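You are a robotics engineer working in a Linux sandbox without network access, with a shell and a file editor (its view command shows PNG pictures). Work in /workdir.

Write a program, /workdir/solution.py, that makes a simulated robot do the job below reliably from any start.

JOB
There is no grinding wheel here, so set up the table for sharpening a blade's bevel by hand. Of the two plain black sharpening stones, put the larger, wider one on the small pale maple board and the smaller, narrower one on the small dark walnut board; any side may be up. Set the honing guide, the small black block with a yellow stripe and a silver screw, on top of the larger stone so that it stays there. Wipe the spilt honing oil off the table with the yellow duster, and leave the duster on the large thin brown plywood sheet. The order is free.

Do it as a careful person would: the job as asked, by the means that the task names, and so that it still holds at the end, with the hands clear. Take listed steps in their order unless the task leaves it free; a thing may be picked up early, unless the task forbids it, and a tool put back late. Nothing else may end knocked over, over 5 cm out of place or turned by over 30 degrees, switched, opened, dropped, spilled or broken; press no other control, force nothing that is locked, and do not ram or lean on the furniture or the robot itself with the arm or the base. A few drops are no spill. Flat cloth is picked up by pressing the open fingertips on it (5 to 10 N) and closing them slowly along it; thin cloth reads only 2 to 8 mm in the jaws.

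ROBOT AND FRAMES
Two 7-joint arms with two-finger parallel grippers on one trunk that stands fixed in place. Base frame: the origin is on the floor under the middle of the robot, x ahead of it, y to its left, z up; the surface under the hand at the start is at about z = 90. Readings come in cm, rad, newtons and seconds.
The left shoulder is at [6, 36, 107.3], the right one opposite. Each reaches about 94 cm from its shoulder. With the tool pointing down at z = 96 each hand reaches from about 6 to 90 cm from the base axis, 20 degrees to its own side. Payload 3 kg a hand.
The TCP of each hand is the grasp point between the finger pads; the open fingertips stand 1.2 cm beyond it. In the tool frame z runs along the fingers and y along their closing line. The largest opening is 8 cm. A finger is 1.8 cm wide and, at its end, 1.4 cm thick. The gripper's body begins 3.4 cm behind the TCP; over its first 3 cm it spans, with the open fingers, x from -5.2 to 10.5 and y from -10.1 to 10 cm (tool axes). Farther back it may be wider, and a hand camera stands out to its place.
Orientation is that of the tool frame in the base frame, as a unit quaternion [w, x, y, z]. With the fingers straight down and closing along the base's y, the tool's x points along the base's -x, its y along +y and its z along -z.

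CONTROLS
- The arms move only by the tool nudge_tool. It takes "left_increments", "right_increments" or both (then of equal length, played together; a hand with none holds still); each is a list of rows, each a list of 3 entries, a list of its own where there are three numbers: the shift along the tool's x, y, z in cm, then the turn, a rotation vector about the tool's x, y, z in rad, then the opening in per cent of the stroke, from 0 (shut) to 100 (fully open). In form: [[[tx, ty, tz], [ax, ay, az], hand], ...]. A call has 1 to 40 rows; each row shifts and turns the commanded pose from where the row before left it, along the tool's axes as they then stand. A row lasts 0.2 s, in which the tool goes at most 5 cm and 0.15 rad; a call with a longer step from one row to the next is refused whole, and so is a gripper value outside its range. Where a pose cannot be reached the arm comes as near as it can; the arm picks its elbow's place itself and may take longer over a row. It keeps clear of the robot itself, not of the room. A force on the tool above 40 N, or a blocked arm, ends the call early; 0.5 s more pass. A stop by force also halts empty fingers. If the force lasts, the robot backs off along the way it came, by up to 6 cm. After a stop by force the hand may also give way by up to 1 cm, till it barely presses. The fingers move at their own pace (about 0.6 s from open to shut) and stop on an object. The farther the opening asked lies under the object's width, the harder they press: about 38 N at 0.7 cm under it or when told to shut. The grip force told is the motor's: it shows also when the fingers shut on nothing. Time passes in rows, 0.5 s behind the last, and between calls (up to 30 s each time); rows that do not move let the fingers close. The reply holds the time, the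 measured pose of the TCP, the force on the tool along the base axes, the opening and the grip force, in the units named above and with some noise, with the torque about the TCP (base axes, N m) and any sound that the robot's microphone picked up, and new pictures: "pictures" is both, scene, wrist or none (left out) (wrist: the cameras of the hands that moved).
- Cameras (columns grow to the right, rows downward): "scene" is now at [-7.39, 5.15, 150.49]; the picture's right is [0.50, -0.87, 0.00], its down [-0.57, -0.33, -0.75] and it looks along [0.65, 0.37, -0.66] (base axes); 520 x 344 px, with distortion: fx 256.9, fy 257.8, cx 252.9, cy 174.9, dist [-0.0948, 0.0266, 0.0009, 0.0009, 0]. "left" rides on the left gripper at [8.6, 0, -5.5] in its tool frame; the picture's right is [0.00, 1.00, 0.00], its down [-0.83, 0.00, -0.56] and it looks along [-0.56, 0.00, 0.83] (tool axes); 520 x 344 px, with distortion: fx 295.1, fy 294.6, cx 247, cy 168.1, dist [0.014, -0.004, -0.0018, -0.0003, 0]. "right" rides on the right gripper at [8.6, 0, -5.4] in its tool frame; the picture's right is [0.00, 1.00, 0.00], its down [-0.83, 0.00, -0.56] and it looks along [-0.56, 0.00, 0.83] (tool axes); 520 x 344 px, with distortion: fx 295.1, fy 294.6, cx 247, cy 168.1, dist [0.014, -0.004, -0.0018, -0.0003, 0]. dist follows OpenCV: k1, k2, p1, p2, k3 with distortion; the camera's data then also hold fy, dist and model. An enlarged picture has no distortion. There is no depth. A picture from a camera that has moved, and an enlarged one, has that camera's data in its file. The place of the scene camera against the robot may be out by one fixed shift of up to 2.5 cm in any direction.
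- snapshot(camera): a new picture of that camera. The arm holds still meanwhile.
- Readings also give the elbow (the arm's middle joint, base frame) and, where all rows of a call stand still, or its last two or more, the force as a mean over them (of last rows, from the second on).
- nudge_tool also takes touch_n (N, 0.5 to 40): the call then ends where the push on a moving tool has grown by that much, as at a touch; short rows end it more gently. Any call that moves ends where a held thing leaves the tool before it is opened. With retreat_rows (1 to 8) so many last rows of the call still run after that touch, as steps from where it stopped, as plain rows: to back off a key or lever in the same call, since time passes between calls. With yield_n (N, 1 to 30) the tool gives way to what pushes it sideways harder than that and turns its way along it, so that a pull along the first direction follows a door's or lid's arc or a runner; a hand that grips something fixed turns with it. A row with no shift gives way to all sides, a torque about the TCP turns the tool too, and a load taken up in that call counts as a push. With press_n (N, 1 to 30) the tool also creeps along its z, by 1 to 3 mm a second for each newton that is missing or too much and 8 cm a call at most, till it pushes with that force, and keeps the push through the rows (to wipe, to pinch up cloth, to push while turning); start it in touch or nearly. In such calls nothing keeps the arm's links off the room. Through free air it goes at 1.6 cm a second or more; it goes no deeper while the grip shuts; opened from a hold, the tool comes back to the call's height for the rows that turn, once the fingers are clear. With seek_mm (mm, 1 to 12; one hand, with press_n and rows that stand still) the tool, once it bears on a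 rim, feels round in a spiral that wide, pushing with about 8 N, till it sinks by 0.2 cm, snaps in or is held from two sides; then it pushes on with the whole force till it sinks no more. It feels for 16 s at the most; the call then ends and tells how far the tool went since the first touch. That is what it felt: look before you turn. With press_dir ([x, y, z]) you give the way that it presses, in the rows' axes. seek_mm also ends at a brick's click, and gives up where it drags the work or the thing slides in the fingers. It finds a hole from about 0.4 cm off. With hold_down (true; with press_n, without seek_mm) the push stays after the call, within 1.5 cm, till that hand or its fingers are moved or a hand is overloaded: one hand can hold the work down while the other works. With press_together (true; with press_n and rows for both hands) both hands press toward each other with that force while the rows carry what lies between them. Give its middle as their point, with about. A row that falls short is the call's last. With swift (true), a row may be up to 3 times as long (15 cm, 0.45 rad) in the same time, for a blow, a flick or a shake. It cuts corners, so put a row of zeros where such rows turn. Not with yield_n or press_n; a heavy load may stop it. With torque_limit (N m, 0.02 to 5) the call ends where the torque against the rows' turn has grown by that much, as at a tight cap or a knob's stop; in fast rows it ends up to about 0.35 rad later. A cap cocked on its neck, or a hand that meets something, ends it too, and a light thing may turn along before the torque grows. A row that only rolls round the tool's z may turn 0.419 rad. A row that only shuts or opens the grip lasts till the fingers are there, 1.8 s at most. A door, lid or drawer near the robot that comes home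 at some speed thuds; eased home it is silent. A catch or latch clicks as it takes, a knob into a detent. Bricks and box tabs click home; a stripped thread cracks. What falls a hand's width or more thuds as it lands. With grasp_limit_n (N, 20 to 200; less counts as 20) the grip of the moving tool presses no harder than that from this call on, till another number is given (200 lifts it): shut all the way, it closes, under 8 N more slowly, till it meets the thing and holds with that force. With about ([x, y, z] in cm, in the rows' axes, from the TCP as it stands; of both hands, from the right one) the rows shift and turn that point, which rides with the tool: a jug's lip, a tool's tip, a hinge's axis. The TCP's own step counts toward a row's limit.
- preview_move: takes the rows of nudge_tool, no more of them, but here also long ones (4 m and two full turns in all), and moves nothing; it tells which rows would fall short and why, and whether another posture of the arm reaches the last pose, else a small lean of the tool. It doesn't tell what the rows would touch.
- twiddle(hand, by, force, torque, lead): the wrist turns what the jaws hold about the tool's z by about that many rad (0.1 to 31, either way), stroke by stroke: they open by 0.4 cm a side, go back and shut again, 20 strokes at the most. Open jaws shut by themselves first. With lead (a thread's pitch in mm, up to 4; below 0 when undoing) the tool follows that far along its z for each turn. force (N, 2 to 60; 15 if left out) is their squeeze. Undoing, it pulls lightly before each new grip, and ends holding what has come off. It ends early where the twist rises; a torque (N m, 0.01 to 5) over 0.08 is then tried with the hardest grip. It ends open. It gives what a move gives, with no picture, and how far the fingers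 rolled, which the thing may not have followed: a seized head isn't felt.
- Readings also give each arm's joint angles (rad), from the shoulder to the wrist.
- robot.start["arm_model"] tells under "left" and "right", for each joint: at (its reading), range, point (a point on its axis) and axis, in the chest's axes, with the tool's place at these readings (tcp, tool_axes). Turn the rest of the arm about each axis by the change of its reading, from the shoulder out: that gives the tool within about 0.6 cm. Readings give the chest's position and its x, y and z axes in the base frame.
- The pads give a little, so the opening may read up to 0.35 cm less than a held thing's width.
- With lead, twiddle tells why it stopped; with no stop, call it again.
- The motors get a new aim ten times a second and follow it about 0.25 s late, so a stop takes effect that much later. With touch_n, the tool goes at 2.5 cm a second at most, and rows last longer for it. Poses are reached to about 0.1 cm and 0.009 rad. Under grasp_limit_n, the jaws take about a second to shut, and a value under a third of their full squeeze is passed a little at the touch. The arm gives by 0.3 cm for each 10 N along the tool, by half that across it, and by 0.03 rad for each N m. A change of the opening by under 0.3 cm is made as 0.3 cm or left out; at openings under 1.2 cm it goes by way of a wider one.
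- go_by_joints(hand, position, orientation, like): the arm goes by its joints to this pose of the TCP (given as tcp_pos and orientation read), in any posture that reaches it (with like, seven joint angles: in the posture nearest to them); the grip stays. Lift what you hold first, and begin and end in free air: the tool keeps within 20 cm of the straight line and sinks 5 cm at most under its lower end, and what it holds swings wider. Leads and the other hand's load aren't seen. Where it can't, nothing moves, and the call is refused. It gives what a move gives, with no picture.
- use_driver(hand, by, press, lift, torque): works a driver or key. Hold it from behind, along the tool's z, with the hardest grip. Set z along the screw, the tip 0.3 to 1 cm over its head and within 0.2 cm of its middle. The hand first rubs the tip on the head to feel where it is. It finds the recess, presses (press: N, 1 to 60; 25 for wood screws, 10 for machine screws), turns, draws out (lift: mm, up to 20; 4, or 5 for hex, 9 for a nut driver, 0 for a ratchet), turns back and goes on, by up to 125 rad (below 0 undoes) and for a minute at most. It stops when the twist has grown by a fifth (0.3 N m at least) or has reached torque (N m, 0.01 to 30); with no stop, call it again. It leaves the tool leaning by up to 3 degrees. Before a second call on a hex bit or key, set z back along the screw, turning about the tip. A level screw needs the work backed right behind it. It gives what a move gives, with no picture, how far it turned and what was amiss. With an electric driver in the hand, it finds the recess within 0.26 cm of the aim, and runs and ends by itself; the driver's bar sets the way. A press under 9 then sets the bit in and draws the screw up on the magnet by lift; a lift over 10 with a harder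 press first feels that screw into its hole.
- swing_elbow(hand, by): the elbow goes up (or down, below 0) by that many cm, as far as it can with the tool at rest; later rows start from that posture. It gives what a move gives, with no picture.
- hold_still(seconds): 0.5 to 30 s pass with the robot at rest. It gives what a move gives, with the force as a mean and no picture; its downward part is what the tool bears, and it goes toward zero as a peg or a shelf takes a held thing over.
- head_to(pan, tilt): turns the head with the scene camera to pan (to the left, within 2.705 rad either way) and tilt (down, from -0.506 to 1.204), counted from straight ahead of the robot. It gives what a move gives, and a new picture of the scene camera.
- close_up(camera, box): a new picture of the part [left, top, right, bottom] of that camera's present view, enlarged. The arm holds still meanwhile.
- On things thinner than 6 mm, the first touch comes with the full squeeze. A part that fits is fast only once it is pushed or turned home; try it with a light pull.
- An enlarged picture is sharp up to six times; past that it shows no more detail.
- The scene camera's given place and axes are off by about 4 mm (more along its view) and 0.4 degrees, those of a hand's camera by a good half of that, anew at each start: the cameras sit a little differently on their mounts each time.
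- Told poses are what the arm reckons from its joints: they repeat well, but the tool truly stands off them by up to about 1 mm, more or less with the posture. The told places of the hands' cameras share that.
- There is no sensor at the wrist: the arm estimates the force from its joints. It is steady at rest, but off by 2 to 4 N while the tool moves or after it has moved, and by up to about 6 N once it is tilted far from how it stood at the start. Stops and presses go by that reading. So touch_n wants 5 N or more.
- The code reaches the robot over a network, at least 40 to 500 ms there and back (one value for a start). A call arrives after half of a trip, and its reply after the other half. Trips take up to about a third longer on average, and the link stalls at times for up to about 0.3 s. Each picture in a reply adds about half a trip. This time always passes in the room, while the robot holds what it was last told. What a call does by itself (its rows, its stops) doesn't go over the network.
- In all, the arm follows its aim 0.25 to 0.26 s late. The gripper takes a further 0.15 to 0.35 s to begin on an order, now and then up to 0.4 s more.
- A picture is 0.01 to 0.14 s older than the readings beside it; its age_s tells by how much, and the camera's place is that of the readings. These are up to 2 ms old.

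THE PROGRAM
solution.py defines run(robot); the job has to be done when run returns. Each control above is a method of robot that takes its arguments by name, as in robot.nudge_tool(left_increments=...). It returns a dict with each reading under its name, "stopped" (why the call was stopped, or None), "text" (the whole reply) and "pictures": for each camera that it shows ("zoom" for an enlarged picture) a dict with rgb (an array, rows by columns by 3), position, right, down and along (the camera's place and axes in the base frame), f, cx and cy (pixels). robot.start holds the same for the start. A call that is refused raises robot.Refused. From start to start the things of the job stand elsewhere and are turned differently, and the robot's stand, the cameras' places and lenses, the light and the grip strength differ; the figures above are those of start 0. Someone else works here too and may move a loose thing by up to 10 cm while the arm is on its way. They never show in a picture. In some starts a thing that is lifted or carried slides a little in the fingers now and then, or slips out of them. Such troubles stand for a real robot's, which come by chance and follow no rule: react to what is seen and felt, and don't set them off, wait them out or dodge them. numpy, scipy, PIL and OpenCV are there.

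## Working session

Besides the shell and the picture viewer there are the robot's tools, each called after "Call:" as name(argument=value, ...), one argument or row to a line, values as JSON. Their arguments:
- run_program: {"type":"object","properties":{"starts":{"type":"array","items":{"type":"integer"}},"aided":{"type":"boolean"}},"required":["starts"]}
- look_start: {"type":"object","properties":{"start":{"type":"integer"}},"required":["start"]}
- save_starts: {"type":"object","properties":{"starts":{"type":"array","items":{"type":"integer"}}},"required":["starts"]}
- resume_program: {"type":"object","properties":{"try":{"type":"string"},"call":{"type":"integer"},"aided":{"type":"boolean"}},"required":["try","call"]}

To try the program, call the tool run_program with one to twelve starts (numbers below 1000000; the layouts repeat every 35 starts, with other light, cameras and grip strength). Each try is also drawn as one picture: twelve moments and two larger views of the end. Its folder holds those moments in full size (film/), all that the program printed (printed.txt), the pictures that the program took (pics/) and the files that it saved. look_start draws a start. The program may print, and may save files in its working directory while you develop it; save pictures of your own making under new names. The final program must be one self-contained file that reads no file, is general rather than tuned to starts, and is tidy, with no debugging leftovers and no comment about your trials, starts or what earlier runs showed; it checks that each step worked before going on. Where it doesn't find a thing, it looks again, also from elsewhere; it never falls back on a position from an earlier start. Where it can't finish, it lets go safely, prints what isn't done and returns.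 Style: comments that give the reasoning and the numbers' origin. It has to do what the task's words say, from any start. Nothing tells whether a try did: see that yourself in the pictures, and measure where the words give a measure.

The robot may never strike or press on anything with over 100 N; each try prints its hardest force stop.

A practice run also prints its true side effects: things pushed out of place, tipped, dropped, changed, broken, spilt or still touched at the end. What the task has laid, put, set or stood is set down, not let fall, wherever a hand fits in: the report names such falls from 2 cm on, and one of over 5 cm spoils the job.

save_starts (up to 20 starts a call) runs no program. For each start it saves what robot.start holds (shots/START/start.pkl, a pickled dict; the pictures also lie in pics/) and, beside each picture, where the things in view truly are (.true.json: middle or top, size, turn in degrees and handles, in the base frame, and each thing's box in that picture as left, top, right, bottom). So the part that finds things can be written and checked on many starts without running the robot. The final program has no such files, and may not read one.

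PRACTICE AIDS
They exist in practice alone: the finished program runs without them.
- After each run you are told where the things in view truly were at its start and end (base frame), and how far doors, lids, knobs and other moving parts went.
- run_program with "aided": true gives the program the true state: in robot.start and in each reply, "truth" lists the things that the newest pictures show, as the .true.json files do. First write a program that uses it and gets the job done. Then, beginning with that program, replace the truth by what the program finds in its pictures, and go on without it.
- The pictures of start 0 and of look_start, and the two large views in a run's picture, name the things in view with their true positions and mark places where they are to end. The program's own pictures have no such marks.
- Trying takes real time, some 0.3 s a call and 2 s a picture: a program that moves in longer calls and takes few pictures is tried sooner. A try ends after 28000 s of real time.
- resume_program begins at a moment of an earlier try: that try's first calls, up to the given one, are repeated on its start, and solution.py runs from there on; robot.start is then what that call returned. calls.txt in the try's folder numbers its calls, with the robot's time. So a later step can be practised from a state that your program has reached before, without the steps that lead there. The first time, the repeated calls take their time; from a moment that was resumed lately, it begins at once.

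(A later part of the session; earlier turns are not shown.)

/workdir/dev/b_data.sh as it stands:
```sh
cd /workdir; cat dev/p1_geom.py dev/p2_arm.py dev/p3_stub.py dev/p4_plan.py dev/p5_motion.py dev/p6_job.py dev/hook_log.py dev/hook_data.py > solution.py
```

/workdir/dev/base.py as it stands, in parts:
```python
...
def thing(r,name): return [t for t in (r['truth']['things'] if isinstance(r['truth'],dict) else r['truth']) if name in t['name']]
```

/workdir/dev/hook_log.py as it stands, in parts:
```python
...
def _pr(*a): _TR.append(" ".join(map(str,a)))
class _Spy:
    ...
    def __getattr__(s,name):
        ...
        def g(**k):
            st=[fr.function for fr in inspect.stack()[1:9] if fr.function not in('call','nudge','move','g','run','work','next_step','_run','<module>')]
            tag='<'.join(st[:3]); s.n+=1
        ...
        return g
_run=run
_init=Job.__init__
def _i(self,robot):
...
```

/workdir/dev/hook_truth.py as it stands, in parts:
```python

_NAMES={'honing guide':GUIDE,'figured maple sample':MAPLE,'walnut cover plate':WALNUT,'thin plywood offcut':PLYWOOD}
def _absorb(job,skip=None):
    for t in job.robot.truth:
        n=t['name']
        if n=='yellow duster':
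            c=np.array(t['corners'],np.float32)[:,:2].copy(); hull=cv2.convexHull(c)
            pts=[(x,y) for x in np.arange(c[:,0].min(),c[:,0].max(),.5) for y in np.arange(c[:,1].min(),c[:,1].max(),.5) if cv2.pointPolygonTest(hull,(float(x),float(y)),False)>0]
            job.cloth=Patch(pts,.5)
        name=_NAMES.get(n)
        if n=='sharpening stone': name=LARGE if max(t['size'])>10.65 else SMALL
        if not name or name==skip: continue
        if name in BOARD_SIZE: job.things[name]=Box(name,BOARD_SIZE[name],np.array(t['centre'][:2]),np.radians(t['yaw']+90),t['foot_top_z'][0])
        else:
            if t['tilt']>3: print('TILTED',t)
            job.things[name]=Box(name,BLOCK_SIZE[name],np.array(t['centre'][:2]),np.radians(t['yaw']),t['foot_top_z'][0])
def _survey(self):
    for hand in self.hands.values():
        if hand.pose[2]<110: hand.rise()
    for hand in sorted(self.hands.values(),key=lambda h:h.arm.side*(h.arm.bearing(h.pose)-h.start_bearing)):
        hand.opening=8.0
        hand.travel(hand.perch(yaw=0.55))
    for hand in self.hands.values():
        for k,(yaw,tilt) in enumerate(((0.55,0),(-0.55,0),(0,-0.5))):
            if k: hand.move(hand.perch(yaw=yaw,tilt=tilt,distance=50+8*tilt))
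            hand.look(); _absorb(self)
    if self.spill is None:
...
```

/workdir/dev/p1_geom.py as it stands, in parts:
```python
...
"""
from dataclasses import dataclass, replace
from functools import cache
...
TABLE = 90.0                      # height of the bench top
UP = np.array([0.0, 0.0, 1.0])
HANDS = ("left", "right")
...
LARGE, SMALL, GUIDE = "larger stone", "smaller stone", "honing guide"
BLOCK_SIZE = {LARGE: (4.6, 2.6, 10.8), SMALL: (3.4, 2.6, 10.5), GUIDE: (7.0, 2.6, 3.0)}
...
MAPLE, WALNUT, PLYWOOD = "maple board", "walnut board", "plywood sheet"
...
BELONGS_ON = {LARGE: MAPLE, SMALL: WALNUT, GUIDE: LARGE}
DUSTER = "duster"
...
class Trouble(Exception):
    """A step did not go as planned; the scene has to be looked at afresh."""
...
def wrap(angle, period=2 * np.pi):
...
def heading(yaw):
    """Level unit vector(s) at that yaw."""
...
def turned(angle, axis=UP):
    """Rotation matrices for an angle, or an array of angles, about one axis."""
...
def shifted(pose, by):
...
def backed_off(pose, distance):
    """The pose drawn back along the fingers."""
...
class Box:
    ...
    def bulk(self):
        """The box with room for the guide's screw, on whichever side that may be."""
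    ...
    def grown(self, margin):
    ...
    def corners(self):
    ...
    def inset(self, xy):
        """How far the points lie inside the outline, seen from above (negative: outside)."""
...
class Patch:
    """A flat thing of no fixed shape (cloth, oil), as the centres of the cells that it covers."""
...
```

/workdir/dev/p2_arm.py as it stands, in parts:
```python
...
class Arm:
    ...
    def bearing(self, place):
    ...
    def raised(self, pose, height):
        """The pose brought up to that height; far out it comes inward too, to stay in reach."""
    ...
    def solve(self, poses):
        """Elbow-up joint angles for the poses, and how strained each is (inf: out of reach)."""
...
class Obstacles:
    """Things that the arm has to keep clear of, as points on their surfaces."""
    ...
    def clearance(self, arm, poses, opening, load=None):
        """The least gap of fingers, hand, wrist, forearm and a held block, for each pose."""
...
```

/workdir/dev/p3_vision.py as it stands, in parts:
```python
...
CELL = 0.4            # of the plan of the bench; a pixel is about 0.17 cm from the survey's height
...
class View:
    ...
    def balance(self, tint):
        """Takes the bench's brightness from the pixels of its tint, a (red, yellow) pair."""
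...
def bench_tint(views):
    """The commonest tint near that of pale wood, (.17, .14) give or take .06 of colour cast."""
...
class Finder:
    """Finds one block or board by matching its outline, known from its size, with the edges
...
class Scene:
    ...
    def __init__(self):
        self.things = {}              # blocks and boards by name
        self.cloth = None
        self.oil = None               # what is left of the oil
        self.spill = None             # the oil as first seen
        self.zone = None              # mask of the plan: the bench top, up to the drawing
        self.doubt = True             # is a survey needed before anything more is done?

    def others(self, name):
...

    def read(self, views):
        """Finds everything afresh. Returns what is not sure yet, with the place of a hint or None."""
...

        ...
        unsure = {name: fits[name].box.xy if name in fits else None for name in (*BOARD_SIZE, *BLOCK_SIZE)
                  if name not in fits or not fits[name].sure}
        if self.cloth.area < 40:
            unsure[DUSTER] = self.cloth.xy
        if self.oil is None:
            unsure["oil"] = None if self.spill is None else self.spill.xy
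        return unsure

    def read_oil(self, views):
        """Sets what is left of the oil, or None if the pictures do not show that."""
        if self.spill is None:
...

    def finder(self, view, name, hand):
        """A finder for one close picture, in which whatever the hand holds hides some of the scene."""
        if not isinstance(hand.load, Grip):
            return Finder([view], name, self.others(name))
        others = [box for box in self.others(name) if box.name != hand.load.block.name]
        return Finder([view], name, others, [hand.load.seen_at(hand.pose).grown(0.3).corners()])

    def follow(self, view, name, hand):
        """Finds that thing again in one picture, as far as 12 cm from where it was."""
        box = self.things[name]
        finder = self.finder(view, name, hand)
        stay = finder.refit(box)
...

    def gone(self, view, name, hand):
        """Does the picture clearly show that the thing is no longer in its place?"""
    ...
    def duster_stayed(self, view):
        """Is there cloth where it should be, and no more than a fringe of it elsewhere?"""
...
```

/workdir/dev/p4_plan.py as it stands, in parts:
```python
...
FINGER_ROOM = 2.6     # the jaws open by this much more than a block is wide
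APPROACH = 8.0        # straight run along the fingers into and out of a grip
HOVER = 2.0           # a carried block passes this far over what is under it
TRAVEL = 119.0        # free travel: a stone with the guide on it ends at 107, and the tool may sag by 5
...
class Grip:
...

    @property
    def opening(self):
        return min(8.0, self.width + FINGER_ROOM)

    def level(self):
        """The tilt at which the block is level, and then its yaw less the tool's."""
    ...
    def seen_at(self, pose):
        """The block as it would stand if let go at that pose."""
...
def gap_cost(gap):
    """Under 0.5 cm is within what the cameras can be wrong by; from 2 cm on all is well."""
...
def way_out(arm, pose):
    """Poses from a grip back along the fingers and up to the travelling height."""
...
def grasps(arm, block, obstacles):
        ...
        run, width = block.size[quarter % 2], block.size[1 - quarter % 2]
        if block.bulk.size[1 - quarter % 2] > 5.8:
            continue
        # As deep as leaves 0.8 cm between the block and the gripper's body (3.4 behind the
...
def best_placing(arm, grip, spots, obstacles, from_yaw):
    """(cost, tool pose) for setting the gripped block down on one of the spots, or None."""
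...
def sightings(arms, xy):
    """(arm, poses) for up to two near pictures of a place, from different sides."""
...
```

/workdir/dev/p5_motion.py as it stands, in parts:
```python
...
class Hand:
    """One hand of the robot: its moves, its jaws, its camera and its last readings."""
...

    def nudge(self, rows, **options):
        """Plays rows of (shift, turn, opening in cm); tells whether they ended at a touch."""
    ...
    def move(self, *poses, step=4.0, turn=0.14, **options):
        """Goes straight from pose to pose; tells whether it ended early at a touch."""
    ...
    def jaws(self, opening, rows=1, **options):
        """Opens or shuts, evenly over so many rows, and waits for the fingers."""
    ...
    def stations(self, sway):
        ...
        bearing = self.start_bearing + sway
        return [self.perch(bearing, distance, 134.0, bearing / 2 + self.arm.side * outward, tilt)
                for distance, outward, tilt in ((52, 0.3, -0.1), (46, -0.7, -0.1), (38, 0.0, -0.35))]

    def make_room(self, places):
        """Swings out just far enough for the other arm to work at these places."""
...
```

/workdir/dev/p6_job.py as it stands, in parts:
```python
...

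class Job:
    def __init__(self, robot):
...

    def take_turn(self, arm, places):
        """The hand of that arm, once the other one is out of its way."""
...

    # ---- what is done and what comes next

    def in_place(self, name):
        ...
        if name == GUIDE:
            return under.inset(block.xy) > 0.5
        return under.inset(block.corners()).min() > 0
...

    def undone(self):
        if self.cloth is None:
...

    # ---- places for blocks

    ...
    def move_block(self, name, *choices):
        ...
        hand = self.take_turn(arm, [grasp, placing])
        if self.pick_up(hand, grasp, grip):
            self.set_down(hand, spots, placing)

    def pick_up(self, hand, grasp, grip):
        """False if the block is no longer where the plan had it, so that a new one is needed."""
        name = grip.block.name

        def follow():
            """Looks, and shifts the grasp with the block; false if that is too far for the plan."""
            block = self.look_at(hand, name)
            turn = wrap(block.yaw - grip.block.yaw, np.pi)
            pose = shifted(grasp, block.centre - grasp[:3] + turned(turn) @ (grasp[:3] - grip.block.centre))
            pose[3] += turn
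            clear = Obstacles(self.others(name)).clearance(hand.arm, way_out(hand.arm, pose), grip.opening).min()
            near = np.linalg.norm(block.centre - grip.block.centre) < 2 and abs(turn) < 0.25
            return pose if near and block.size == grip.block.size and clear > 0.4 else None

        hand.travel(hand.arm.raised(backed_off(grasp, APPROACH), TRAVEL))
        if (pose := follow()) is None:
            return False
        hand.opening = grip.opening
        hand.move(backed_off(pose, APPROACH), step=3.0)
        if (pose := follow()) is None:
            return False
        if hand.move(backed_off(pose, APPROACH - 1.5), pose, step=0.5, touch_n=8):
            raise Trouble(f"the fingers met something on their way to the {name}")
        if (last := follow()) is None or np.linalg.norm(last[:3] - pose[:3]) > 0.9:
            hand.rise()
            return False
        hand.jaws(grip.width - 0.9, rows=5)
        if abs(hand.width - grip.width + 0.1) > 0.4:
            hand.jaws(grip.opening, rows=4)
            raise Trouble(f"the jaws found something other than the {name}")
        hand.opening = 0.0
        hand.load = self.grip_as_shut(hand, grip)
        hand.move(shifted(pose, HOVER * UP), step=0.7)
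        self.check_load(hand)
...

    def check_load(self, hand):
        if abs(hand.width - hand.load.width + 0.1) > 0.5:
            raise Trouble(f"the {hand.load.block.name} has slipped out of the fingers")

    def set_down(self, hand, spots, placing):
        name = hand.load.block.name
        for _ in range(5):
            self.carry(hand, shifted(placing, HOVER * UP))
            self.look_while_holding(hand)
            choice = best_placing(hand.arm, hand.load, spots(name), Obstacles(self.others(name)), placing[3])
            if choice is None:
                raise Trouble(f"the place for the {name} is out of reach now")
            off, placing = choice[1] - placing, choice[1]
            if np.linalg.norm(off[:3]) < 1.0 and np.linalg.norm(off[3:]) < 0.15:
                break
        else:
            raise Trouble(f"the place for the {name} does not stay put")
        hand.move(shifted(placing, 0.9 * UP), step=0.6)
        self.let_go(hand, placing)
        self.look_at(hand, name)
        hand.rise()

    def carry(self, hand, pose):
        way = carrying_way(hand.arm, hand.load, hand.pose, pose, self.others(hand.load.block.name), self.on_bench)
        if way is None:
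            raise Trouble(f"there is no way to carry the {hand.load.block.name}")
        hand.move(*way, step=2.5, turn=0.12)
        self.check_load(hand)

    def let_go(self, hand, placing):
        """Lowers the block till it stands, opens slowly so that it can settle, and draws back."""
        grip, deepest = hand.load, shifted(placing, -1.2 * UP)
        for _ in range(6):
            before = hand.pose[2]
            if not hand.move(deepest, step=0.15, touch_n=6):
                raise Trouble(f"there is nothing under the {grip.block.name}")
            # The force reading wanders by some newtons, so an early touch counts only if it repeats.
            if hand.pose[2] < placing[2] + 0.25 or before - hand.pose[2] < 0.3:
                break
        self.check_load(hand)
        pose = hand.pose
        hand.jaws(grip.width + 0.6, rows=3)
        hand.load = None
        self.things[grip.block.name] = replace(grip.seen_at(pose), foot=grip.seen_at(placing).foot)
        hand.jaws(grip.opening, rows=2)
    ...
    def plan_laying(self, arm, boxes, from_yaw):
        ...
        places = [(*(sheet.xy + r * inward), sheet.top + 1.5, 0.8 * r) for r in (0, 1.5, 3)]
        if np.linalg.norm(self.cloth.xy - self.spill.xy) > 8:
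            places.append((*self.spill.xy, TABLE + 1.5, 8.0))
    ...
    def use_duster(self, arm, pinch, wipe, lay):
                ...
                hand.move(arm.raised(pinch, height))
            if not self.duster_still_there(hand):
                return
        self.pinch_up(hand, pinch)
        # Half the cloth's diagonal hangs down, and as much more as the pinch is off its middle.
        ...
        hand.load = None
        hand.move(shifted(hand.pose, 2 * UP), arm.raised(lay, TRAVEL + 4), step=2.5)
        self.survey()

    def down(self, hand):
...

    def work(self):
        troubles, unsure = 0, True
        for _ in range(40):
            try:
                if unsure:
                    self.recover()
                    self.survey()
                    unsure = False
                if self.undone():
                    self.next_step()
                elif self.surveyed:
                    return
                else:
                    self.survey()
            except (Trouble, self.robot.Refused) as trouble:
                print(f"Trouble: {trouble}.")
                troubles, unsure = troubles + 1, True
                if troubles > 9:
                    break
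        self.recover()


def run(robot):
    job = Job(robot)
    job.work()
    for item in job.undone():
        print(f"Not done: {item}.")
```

```bash
cd /workdir/dev; python3 - <<'E'
s=open('p3_vision.py').read()
def rep(a,b,cnt=1):
    global s
    assert s.count(a)>=1,a
    s=s.replace(a,b)
rep('''    @property
    def sure(self):
        """A good match, and more outline than one view of a block shows (up to 20 cm)."""
        return self.merit > (0.45 if self.box.name == GUIDE else 0.55) and self.found > 24
''','''    def sure(self, lenient):
        """A good match, and more outline than one view of a block shows (up to 20 cm)."""
        if lenient:
            return self.merit > 0.35 and self.found > 12
        return self.merit > (0.45 if self.box.name == GUIDE else 0.55) and self.found > 24
''')
rep('''        self.cloth = None
        self.oil = None               # what is left of the oil
        self.spill = None             # the oil as first seen
        self.zone = None              # mask of the plan: the bench top, up to the drawing
        self.doubt = True             # is a survey needed before anything more is done?
''','''        self.cloth = Patch([], CELL)
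        self.oil = Patch([], CELL)    # what is left of the oil
        self.spill = None             # the oil as first seen
        self.zone = None              # mask of the plan: the bench top, up to the drawing
''')
rep("def read(self, views):","def read(self, views, lenient=False):")
rep("not fits[name].sure}","not fits[name].sure(lenient)}")
rep('''        if self.oil is None:
            unsure["oil"] = None if self.spill is None else self.spill.xy
''','')
rep('"""Sets what is left of the oil, or None if the pictures do not show that."""','"""Finds the puddle or, once that is known, what is left of it, if the pictures show that."""')
rep('''    def finder(self, view, name, hand):
        """A finder for one close picture, in which whatever the hand holds hides some of the scene."""
        if not isinstance(hand.load, Grip):
            return Finder([view], name, self.others(name))
        others = [box for box in self.others(name) if box.name != hand.load.block.name]
        return Finder([view], name, others, [hand.load.seen_at(hand.pose).grown(0.3).corners()])
''','''    def finder(self, view, name, held):
        """A finder for one near picture, some of which may be hidden by a block in the fingers."""
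        if held is None:
            return Finder([view], name, self.others(name))
        others = [box for box in self.others(name) if box.name != held.name]
        return Finder([view], name, others, [held.grown(0.3).corners()])
''')
rep("def follow(self, view, name, hand):","def follow(self, view, name, held):")
rep("def gone(self, view, name, hand):","def gone(self, view, name, held):")
rep("self.finder(view, name, hand)","self.finder(view, name, held)")
open('p3_vision.py','w').write(s)

s=open('p5_motion.py').read()
rep('''    def nudge(self, rows''','''    @property
    def held(self):
        return self.load.seen_at(self.pose) if isinstance(self.load, Grip) else None

    def nudge(self, rows''')
rep('''        return [self.perch(bearing, distance, 134.0, bearing / 2 + self.arm.side * outward, tilt)
                for distance, outward, tilt in ((52, 0.3, -0.1), (46, -0.7, -0.1), (38, 0.0, -0.35))]
''','''        return [self.perch(bearing, distance, 134.0, bearing / 2 + self.arm.side * outward, tilt)
                for distance, outward, tilt in ((52, 0.3, -0.1), (46, -0.7, -0.1), (38, 0.0, -0.35))]
''')
open('p5_motion.py','w').write(s)

s=open('p6_job.py').read()
a=s.index("class Job:"); b=s.index("    def take_turn")
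s=s[:a]+'''class Job(Scene):
    def __init__(self, robot):
        super().__init__()
        self.robot = robot
        self.hands = {name: Hand(robot, name) for name in HANDS}
        self.arms = [hand.arm for hand in self.hands.values()]
        self.bench = None             # outline of a part of the bench top that is surely there
        self.doubt = True             # is a survey needed before anything more is done?
        self.surveyed = False         # has nothing been handled since the last survey?
        self.vain_surveys = 0
        self.missed = Counter()       # how often each thing seemed to have left its place

'''+s[b:]
rep('''    # ---- what is done and what comes next
''','''    # ---- looking

    def survey(self):
        """Finds everything in pictures from high up, and in nearer ones where those leave doubt.
        A survey that fails is repeated from other places."""
        self.doubt = True
        sway = (0.0, 0.25, -0.25)[self.vain_surveys % 3]
        self.vain_surveys += 1
        # The hand that has reached over to the other's side goes back first.
        hands = sorted(self.hands.values(), key=lambda hand: hand.arm.side * (hand.arm.bearing(hand.pose) - hand.start_bearing))
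        for hand in hands:
            hand.travel(hand.stations(sway)[0])
        views = [view for hand in hands for view in hand.look_around(sway)]
        unsure = self.read(views)
        if unsure:
            for xy in unsure.values():
                views += self.look_nearer(xy) if xy is not None else []
            unsure = self.read(views, lenient=True)
        if self.spill is None and self.vain_surveys < 3:
            unsure["oil"] = None
        if unsure:
            raise Trouble(f"the pictures do not show the {', '.join(unsure)}")
        if self.bench is None:
            marks = [thing.xy for thing in (*self.things.values(), self.cloth, self.oil) if thing.xy is not None]
            self.bench = cv2.convexHull(np.array(marks, np.float32))
        self.doubt, self.surveyed, self.vain_surveys = False, True, 0

    def look_nearer(self, xy):
        arm, poses = sightings(self.arms, xy)
        views = []
        for pose in poses:
            hand = self.take_turn(arm, poses)
            hand.travel(pose)
            views.append(hand.look())
        return views

    def look_at(self, hand, name):
        """Finds that thing anew in a near picture, and notes if another one has left its place."""
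        view, held = hand.look(), hand.held
        self.follow(view, name, held)
        for other in self.others(name):
            # A thing that surveys have twice found again where it seemed missing is just hard to see.
            if (held is None or other.name != held.name) and self.missed[other.name] < 2 \\
                    and self.gone(view, other.name, held):
                self.missed[other.name] += not self.doubt
                self.doubt = True
        return self.things[name]

    # ---- what is done and what comes next
''')
rep("return under.inset(block.xy) > 0.5","return under.inset(block.xy) > 0.3")
a=s.index("    def undone(self)"); b=s.index("    # ---- places for blocks")
s=s[:a]+'''    def to_do(self):
        """The things that still need handling. The duster comes first: it may lie over a board,
        and no stack is there yet to be brushed by it."""
        return ([DUSTER] * bool(self.oil.area or not self.duster_in_place())
                + [name for name in (SMALL, LARGE, GUIDE) if not self.in_place(name)])

    def undone(self):
        if self.doubt:
            return ["the last look did not show all things, so no part of the job is known to be done"]
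        return ([f"the {name} is not on the {BELONGS_ON[name]}" for name in BLOCK_SIZE if not self.in_place(name)]
                + ["no oil was found"] * (self.spill is None)
                + ["oil is left on the bench"] * bool(self.oil.area)
                + ["the duster is not on the plywood"] * (not self.duster_in_place()))

    def duster_step(self):
        """Uses the duster, or first moves a block that stands in its way."""
        for name in BLOCK_SIZE:
            if self.hinders_duster(self.things[name]):
                return self.clear_away(name)
        plan = self.plan_duster(list(self.things.values()))
        if plan:
            return self.use_duster(*plan)
        for name in BLOCK_SIZE:
            if self.plan_duster(self.others(name)):
                return self.clear_away(name)
        for name in (LARGE, SMALL):
            if not self.in_place(name):
                return self.clear_away(name)
        raise Trouble("there is no way to handle the duster")

'''+s[b:]
rep('''        if self.pick_up(hand, grasp, grip):
            self.set_down(hand, spots, placing)
''','''        if self.pick_up(hand, grasp, grip):
            self.set_down(hand, spots, placing)
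''')
a=s.index("    def pick_up(self"); b=s.index("    def check_load")
s=s[:a]+'''    def pick_up(self, hand, grasp, grip):
        """False if things are no longer where the plan had them, so that a new one is needed."""
        name, planned = grip.block.name, grip.block
        hand.travel(hand.arm.raised(backed_off(grasp, APPROACH), TRAVEL))
        for last_look in (False, True):
            block = self.look_at(hand, name)
            turn = wrap(block.yaw - planned.yaw, np.pi)
            pose = shifted(grasp, block.centre - grasp[:3] + turned(turn) @ (grasp[:3] - planned.centre))
            pose[3] += turn
            clear = Obstacles(self.others(name)).clearance(hand.arm, way_out(hand.arm, pose), grip.opening).min()
            if self.doubt or clear < 0.4 or np.linalg.norm(block.centre - planned.centre) > 2 or abs(turn) > 0.35:
                hand.rise()
                return False
            if not last_look:
                hand.opening = grip.opening
                hand.move(backed_off(pose, APPROACH), step=3.0)
        if hand.move(backed_off(pose, APPROACH - 1.5), pose, step=0.5, touch_n=8):
            raise Trouble(f"the fingers met something on their way to the {name}")
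        if np.linalg.norm(self.look_at(hand, name).xy - block.xy) > 0.9:
            hand.rise()
            return False
        # Slowly, so that the jaws push the block to their middle and square it without tipping it.
        hand.jaws(grip.width - 0.9, rows=5)
        # A guide that lies on its side is hard to tell from an upright one, and up to 1.9 cm wider.
        if not -0.5 < hand.width - grip.width < (2.2 if name == GUIDE else 0.3):
            hand.jaws(grip.opening, rows=4)
            raise Trouble(f"the jaws found something other than the {name}")
        hand.opening, hand.load = 0.0, replace(grip, width=hand.width)
        hand.move(shifted(pose, HOVER * UP), step=0.7)
        self.check_load(hand)
        return True

'''+s[b:]
rep("if abs(hand.width - hand.load.width + 0.1) > 0.5:","if abs(hand.width - hand.load.width) > 0.5:")
a=s.index("    def set_down(self"); b=s.index("    def carry(self")
s=s[:a]+'''    def set_down(self, hand, spots, placing):
        name = hand.load.block.name
        for _ in range(5):
            self.carry(hand, self.viewpoint(hand, placing))
            if spots != self.parking_spots and spots != self.relay_spots:
                self.find_support(hand)
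            choice = best_placing(hand.arm, hand.load, spots(name), Obstacles(self.others(name)), placing[3])
            if choice is None:
                raise Trouble(f"the place for the {name} is out of reach now")
            off, placing = choice[1] - placing, choice[1]
            if np.linalg.norm(off[:3]) < 1.5 and np.linalg.norm(off[3:]) < 0.4:
                break
        else:
            raise Trouble(f"the place for the {name} does not stay put")
        hand.move(shifted(placing, HOVER * UP), step=1.5, turn=0.1)
        self.check_load(hand)
        self.let_go(hand, placing)
        self.look_at(hand, name)
        hand.rise()

    def viewpoint(self, hand, placing):
        """Just over the place; but the guide would hide the stone from there, so it waits beside it."""
        over = shifted(placing, HOVER * UP)
        if hand.load.seen_at(placing).foot < TABLE + 4:
            return over
        beside = np.array([shifted(over, side * heading(placing[3] + np.pi / 2)) for side in (-5.0, 5.0)])
        gaps = Obstacles(self.others(GUIDE)).clearance(hand.arm, beside, hand.load.width, hand.load)
        cost = hand.arm.solve(beside)[1] + gap_cost(gaps) + 0.05 * np.linalg.norm(beside[:, :2] - hand.pose[:2], axis=1)
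        return beside[cost.argmin()] if np.isfinite(cost.min()) else over

    def find_support(self, hand):
        """Looks for what the held block is to go on; from higher up if that is not in view."""
        name = BELONGS_ON[hand.load.block.name]
        try:
            self.look_at(hand, name)
        except Trouble:
            hand.move(hand.arm.raised(hand.pose, hand.pose[2] + 10), step=2.0)
            self.look_at(hand, name)

'''+s[b:]
rep('''        grip, deepest = hand.load, shifted(placing, -1.2 * UP)
''','''        grip, deepest = hand.load, shifted(placing, -1.2 * UP)
''')
rep('''        if np.linalg.norm(self.cloth.xy - self.spill.xy) > 8:''','''        if self.spill is not None and np.linalg.norm(self.cloth.xy - self.spill.xy) > 8:''')
rep('''            if not self.duster_still_there(hand):
                return
''','''            if self.missed[DUSTER] < 3 and not self.duster_stayed(hand.look()):
                self.missed[DUSTER] += 1
                self.doubt = True
                return
''')
rep('''        hand.move(shifted(hand.pose, 2 * UP), arm.raised(lay, TRAVEL + 4), step=2.5)
        self.survey()
''','''        hand.move(shifted(hand.pose, 2 * UP), arm.raised(lay, TRAVEL + 4), step=2.5)
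        self.doubt = True
''')
a=s.index("    def work(self)")
s=s[:a]+'''    def work(self):
        """Goes on till a survey shows everything done. A thing that keeps failing lets the
        others go first, and is given up in the end."""
        tries = Counter()
        for _ in range(60):
            try:
                if self.doubt or not (self.surveyed or self.to_do()):
                    self.recover()
                    self.survey()
                name = min(self.to_do(), key=lambda name: tries[name] // 6, default=None)
                if name is None or tries[name] >= 12:
                    break
                tries[name] += 1
                self.duster_step() if name == DUSTER else self.bring_home(name)
            except (Trouble, self.robot.Refused) as trouble:
                print(f"Trouble: {trouble}.")
                self.doubt = True
                if self.vain_surveys >= 5:
                    break
        with suppress(Trouble, self.robot.Refused):
            self.recover()


def run(robot):
    job = Job(robot)
    job.work()
    for item in job.undone():
        print(f"Not done: {item}.")
'''
open('p6_job.py','w').write(s)

s=open('p5_motion.py').read()
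rep('''    def make_room(self''','''    def look_around(self, sway):
        """Pictures from the stations, at the first of which the hand has to be."""
        views = [self.look()]
        for pose in self.stations(sway)[1:]:
            self.move(pose)
            views.append(self.look())
        if self.first_view is not None:
            views.append(self.first_view)
            self.first_view, self.tint = None, bench_tint(views)
        return [view.balance(self.tint) for view in views]

    def make_room(self''')
open('p5_motion.py','w').write(s)
s=open('p1_geom.py').read()
rep("from dataclasses import","from collections import Counter\nfrom contextlib import suppress\nfrom dataclasses import")
open('p1_geom.py','w').write(s)
s=open('p4_plan.py').read()
rep('''        return min(8.0, self.width + FINGER_ROOM)
''','''        """For the guide there is room for its screw too, should that stand out sideways."""
        return min(8.0, self.width + FINGER_ROOM + (1.6 if self.block.name == GUIDE else 0.0))
''')
rep('''        if block.bulk.size[1 - quarter % 2] > 5.8:
''','''        if width > 5.0:
''')
open('p4_plan.py','w').write(s)
E
cat t_plan.py | head -40; cat fake.py | head -70; cat fk.sh
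```

```text
import sys,json,pickle,time
exec(''.join(open(f'dev/{f}.py').read() for f in('p1_geom','p2_arm','p4_plan')))
def truth_boxes(things):
    out={}
    for t in things:
        n=t['name']
        if 'size' not in t: continue
        name={'honing guide':GUIDE,'figured maple sample':MAPLE,'walnut cover plate':WALNUT,'thin plywood offcut':PLYWOOD}.get(n)
        if n=='sharpening stone': name=LARGE if 4.6 in t['size'] else SMALL
        if not name: continue
        if name in BOARD_SIZE: out[name]=Box(name,BOARD_SIZE[name],np.array(t['centre'][:2]),np.radians(t['yaw']+90),t['foot_top_z'][0])
        else: out[name]=Box(name,BLOCK_SIZE[name],np.array(t['centre'][:2]),np.radians(t['yaw']),t['foot_top_z'][0])
    return out
def load(s):
    st=pickle.load(open(f'shots/{s}/start.pkl','rb'))
    th=sum((json.load(open(f'shots/{s}/pics/000_{c}.true.json'))['things'] for c in('scene','left','right')),[])
    return st,th
if __name__=='__main__':
  for s in map(int,sys.argv[1:]):
    st,th=load(s); B=truth_boxes(th); arms=[Arm(st,h) for h in HANDS]
    for n in (SMALL,LARGE,GUIDE):
        t0=time.time(); sup=B[BELONGS_ON[n]]
        spots=[Spot(sup.xy,sup.top,0,sup.yaw)] if n==GUIDE else [Spot(sup.xy+sup.axes[:2,:2]@d,sup.top,0.6*np.linalg.norm(d)) for d in np.array([(0,0),(2.5,0),(-2.5,0),(0,1),(0,-1)])]
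        m=best_move(arms,B[n],spots,list(B.values()))
        if not m: print(s,n,'NONE'); continue
        c,arm,p,g,q=m
        w=carrying_way(arm,g,shifted(p,HOVER*UP),shifted(q,HOVER*UP),[b for b in B.values() if b.name!=n],lambda xy:True)
        print(s,n[:5],'%.1f'%c,arm.hand,'w',g.width,'z%.1f tilt%.0f'%(p[2],np.degrees(p[4])),'yaw %.0f>%.0f'%(np.degrees(p[3]),np.degrees(q[3])),'off%.1f'%np.linalg.norm(q[:2]-sup.xy),'q4 %.2f'%arm.solve(q)[0][0,3],'lift',None if w is None else '%.1f'%(w[0][2]-p[2]),'%.1fs'%(time.time()-t0))
        B[n]=g.seen_at(q)
"""Kinematic stand-in for the robot, to test the job's logic offline (truth-based)."""
import sys,json,pickle,copy,os,time,io,contextlib
import numpy as np
from scipy.spatial.transform import Rotation as Rot
sys.path.insert(0,'/workdir'); import solution as S
class Fake:
    class Refused(Exception): pass
    def __init__(s,n):
        s.start=pickle.load(open(f'/workdir/shots/{n}/start.pkl','rb'))
        th=sum((json.load(open(f'/workdir/shots/{n}/pics/000_{c}.true.json'))['things'] for c in('scene','left','right')),[])
        s.th=list({(t['name'],tuple(t['centre'])):t for t in th}.values()); s.start['truth']=copy.deepcopy(s.th)
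        s.p={h:np.array(s.start[h+'_tcp_pos']) for h in S.HANDS}; s.R={h:np.diag([-1.,1,-1]) for h in S.HANDS}; s.w={h:8. for h in S.HANDS}; s.held={h:None for h in S.HANDS}; s.t=0
    def rd(s,stopped=None):
        r={'t':s.t,'stopped':stopped,'text':''}
        for h in S.HANDS:
            q=Rot.from_matrix(s.R[h]).as_quat()
            r.update({h+'_tcp_pos':s.p[h].round(2).tolist(),h+'_orientation':[q[3],*q[:3]],h+'_gripper_width':round(s.w[h],2),h+'_force':[],h+'_elbow':[],h+'_joint angles':[0]*7})
        return r
    def hold_still(s,seconds): return s.rd()
    def snapshot(s,camera): return {'stopped':None,'text':'','pictures':{camera:dict(rgb=np.zeros((4,4,3),np.uint8))},'truth':copy.deepcopy(s.th)}
    def go_by_joints(s,hand,position,orientation,like):
        s.p[hand]=np.array(position); s.R[hand]=Rot.from_quat([*orientation[1:],orientation[0]]).as_matrix(); s.t+=3; return s.rd()
    def nudge_tool(s,**k):
        h='left' if 'left_increments' in k else 'right'; rows=k[h+'_increments']; assert len(rows)<=40; s.t+=.7
        for d,a,g in rows:
            assert np.linalg.norm(d)<=5 and np.linalg.norm(a)<=.15
            s.t+=.2; s.p[h]=s.p[h]+s.R[h]@d; s.R[h]=s.R[h]@Rot.from_rotvec(a).as_matrix(); w=g/12.5
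            if s.held[h] is None and w<s.w[h]:
                for t in s.th:
                    if ('stone' in t['name'] or 'guide' in t['name']) and np.linalg.norm(s.p[h][:2]-t['centre'][:2])<1.5 and t['foot_top_z'][0]<s.p[h][2]<t['foot_top_z'][1]:
                        A=S.turned(np.radians(t['yaw'])); wd=np.abs(s.R[h][:,1]@A)@t['size']
                        if w<wd: s.held[h]=(t,(t['centre']-s.p[h])@s.R[h],s.R[h].T@A,wd)
                    if 'duster' in t['name'] and 'press_n' in k and w<.8: s.held[h]=(t,None,None,.8)
            if s.held[h] and w>s.held[h][3]:
                t=s.held[h][0]; s.held[h]=None
                if 'duster' in t['name']: t['corners']=[[*(s.p[h][:2]+d),91] for d in((-8,-8),(8,-8),(8,8),(-8,8))]
            s.w[h]=s.held[h][3] if s.held[h] else w
            if s.held[h] and s.held[h][1] is not None:
                t,c,A,_=s.held[h]; c=s.p[h]+s.R[h]@c; A=s.R[h]@A; t['centre']=c.round(2).tolist(); t['yaw']=np.degrees(np.arctan2(A[1,0],A[0,0])); hh=t['size'][2]/2; t['foot_top_z']=[c[2]-hh,c[2]+hh]
                sup=90
                for o in s.th:
                    if o is not t and 'size' in o and 'neck' not in o['name'] and (np.abs((c-o['centre'])@S.turned(np.radians(o['yaw'])))[:2]<np.array(o['size'][:2])/2).all(): sup=max(sup,o['foot_top_z'][1])
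                if 'touch_n' in k and c[2]-hh<sup: return s.rd('as was asked')
        return s.rd()
if __name__=='__main__':
    os.chdir('/tmp')
    _mb=S.Job.set_down
    def mb(self,hand,spots,placing):
        print('##',hand.name,hand.load.block.name,spots.__name__,'tilt %.0f'%np.degrees(placing[4]),placing[:2].round(0)); _mb(self,hand,spots,placing)
    S.Job.set_down=mb; _ud=S.Job.use_duster
    def ud(self,arm,p,w,l):
        print('## duster',arm.hand,'off %.1f'%np.linalg.norm(p[:2]-self.cloth.xy),*['None' if x is None else '(%.0f %.0f y%.0f t%.0f)'%(*x[:2],*np.degrees(x[3:])) for x in(p,w,l)]); _ud(self,arm,p,w,l)
    S.Job.use_duster=ud
    for n in map(int,sys.argv[1:]):
        f=Fake(n); t0=time.time(); o=io.StringIO()
        with contextlib.redirect_stdout(o): S.run(f)
        print(n,'t=%.0f cpu=%.0f'%(f.t,time.time()-t0),' | '.join(l.replace('## ','') for l in o.getvalue().split('\n') if l[:2] in('##','Tr','No')),flush=True)
cd /workdir; export OMP_NUM_THREADS=1 OPENBLAS_NUM_THREADS=1; (python3 dev/fake.py $1 > /tmp/a.txt 2>&1 & python3 dev/fake.py $2 >/tmp/b.txt 2>&1; wait); cat /tmp/a.txt /tmp/b.txt | sed 's/ stone//g; s/_spots//g; s/honing //g' | cut -c1-520
```

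```bash
cd /workdir/dev; python3 - <<'E'
s=open('p6_job.py').read()
s=s.replace("if spots != self.parking_spots and spots != self.relay_spots:","if hand.load.seen_at(placing).foot > TABLE + 0.5:")
open('p6_job.py','w').write(s)
s=open('hook_log.py').read()
s=s.replace("_run=run\n",'''_NAMES={'honing guide':GUIDE,'figured maple sample':MAPLE,'walnut cover plate':WALNUT,'thin plywood offcut':PLYWOOD}
_TRUE={}
def _true(job):
    for e in _LOG[-12:]:
        for t in e['truth'] or []:
            n=_NAMES.get(t['name'])
            if t['name']=='sharpening stone': n=LARGE if max(t['size'])>10.65 else SMALL
            if n: _TRUE[n]=t
    return _TRUE
def _cmp(job,b):
    t=_true(job).get(b.name); s='%s(%.1f %.1f %.1f y%.0f h%.1f)'%(b.name[:2],*b.xy,b.foot,np.degrees(wrap(b.yaw,np.pi)),b.size[2])
    if t: s+='[e%.1f %.1f z%.1f a%.0f t%d]'%(*(b.xy-t['centre'][:2]),b.foot-t['foot_top_z'][0],np.degrees(wrap(b.yaw-np.radians(t['yaw']),np.pi/2)),t['tilt'])
    return s
def _wrap(name,after):
    f=getattr(Job,name)
    def w(self,*a,**k):
        try: r=f(self,*a,**k)
        except Trouble as e: _pr('!!',name,e); raise
        after(self,r,*a); return r
    w.__name__=name; setattr(Job,name,w)
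_wrap('read',lambda j,r,*a:_pr('## read',len(a[0]),*[_cmp(j,b) for b in j.things.values()],'cloth %.0f'%j.cloth.area,j.cloth.xy,'oil %.1f'%j.oil.area,'unsure',list(r)))
_wrap('look_at',lambda j,r,h,n:_pr('## look',_cmp(j,r),'HELD '+_cmp(j,h.held) if h.held else '','DOUBT %s'%dict(j.missed) if j.doubt else ''))
for _n in('pick_up','set_down','use_duster','move_block'): _wrap(_n,lambda *a:0)
_run=run
''').replace("'_run','<module>')","'_run','<module>','w','look','<listcomp>')")
open('hook_log.py','w').write(s)
open('b_dev.sh','w').write("cd /workdir; cat dev/p1_geom.py dev/p2_arm.py dev/p3_vision.py dev/p4_plan.py dev/p5_motion.py dev/p6_job.py dev/hook_log.py > solution.py\n")
open('b_final.sh','w').write("cd /workdir; cat dev/p1_geom.py dev/p2_arm.py dev/p3_vision.py dev/p4_plan.py dev/p5_motion.py dev/p6_job.py > solution.py\n")
E
sh b_dev.sh; cd ..; python3 -m pyflakes solution.py 2>/dev/null; cat > dev/t_s.py <<'E'
import sys,pickle; sys.path.insert(0,'/workdir'); import solution as S, numpy as np
from types import SimpleNamespace as NS
for n in (0,1,13,16,19,4,12):
    st=pickle.load(open(f'/workdir/shots/{n}/start.pkl','rb')); j=S.Job(NS(start=st))
    print(n,[[np.round(h.arm.solve(h.stations(sw))[1],1).tolist() for sw in (0,.25,-.25)] for h in j.hands.values()],[h.tint.round(2) for h in j.hands.values()])
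for xy in ((22,17),(60,70),(70,-20),(30,-30),(80,40)): 
    a,p=S.sightings(j.arms,xy); print(xy,a and a.hand,np.round(p,1).tolist())
E
python3 dev/t_s.py
```

```text
0 [[[0.0, 0.0, 0.0], [0.0, 0.0, 0.0], [0.0, 0.0, 0.0]], [[0.0, 0.0, 0.0], [0.0, 0.0, 0.0], [0.0, 0.0, 0.0]]] [array([0.15, 0.13]), array([0.17, 0.13])]
1 [[[0.0, 0.0, 0.0], [0.0, 0.0, 0.0], [0.0, 0.0, 0.0]], [[0.0, 0.0, 0.0], [0.0, 0.0, 0.0], [0.0, 0.0, 0.0]]] [array([0.18, 0.14]), array([0.2 , 0.16])]
13 [[[0.0, 0.0, 0.0], [0.0, 0.0, 0.0], [0.0, 0.0, 0.0]], [[0.0, 0.0, 0.0], [0.0, 0.0, 0.0], [0.0, 0.0, 0.0]]] [array([0.15, 0.1 ]), array([0.18, 0.14])]
16 [[[0.0, 0.0, 0.0], [0.0, 0.0, 0.0], [0.0, 0.0, 0.0]], [[0.0, 0.0, 0.0], [0.0, 0.0, 0.0], [0.0, 0.0, 0.0]]] [array([0.19, 0.14]), array([0.14, 0.12])]
19 [[[0.0, 0.0, 0.0], [0.0, 0.0, 0.0], [0.0, 0.0, 0.0]], [[0.0, 0.0, 0.0], [0.0, 0.0, 0.0], [0.0, 0.0, 0.0]]] [array([0.11, 0.11]), array([0.17, 0.15])]
4 [[[0.0, 0.0, 0.0], [0.0, 0.0, 0.0], [0.0, 0.0, 0.0]], [[0.0, 0.0, 0.0], [0.0, 0.0, 0.1], [0.0, 0.0, 0.0]]] [array([0.21, 0.13]), array([0.18, 0.15])]
12 [[[0.0, 0.0, 0.0], [0.0, 0.0, 0.0], [0.0, 0.0, 0.0]], [[0.0, 0.0, 0.0], [0.0, 0.0, 0.1], [0.0, 0.0, 0.0]]] [array([0.15, 0.12]), array([0.19, 0.15])]
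(22, 17) right [[19.0, 11.8, 122.0, 1.0, 0.0], [25.0, 11.8, 122.0, 2.1, 0.0]]
(60, 70) left [[54.8, 67.0, 122.0, 0.5, 0.0], [60.0, 64.0, 122.0, 1.6, 0.0]]
(70, -20) right [[64.0, -20.0, 122.0, 0.0, 0.0], [67.0, -25.2, 122.0, 1.0, 0.0]]
(30, -30) left [[27.0, -24.8, 122.0, -1.0, 0.0], [33.0, -24.8, 122.0, -2.1, 0.0]]
(80, 40) left [[67.4, 40.0, 122.0, 0.0, 0.2], [73.7, 29.1, 122.0, 1.0, 0.2]]
```

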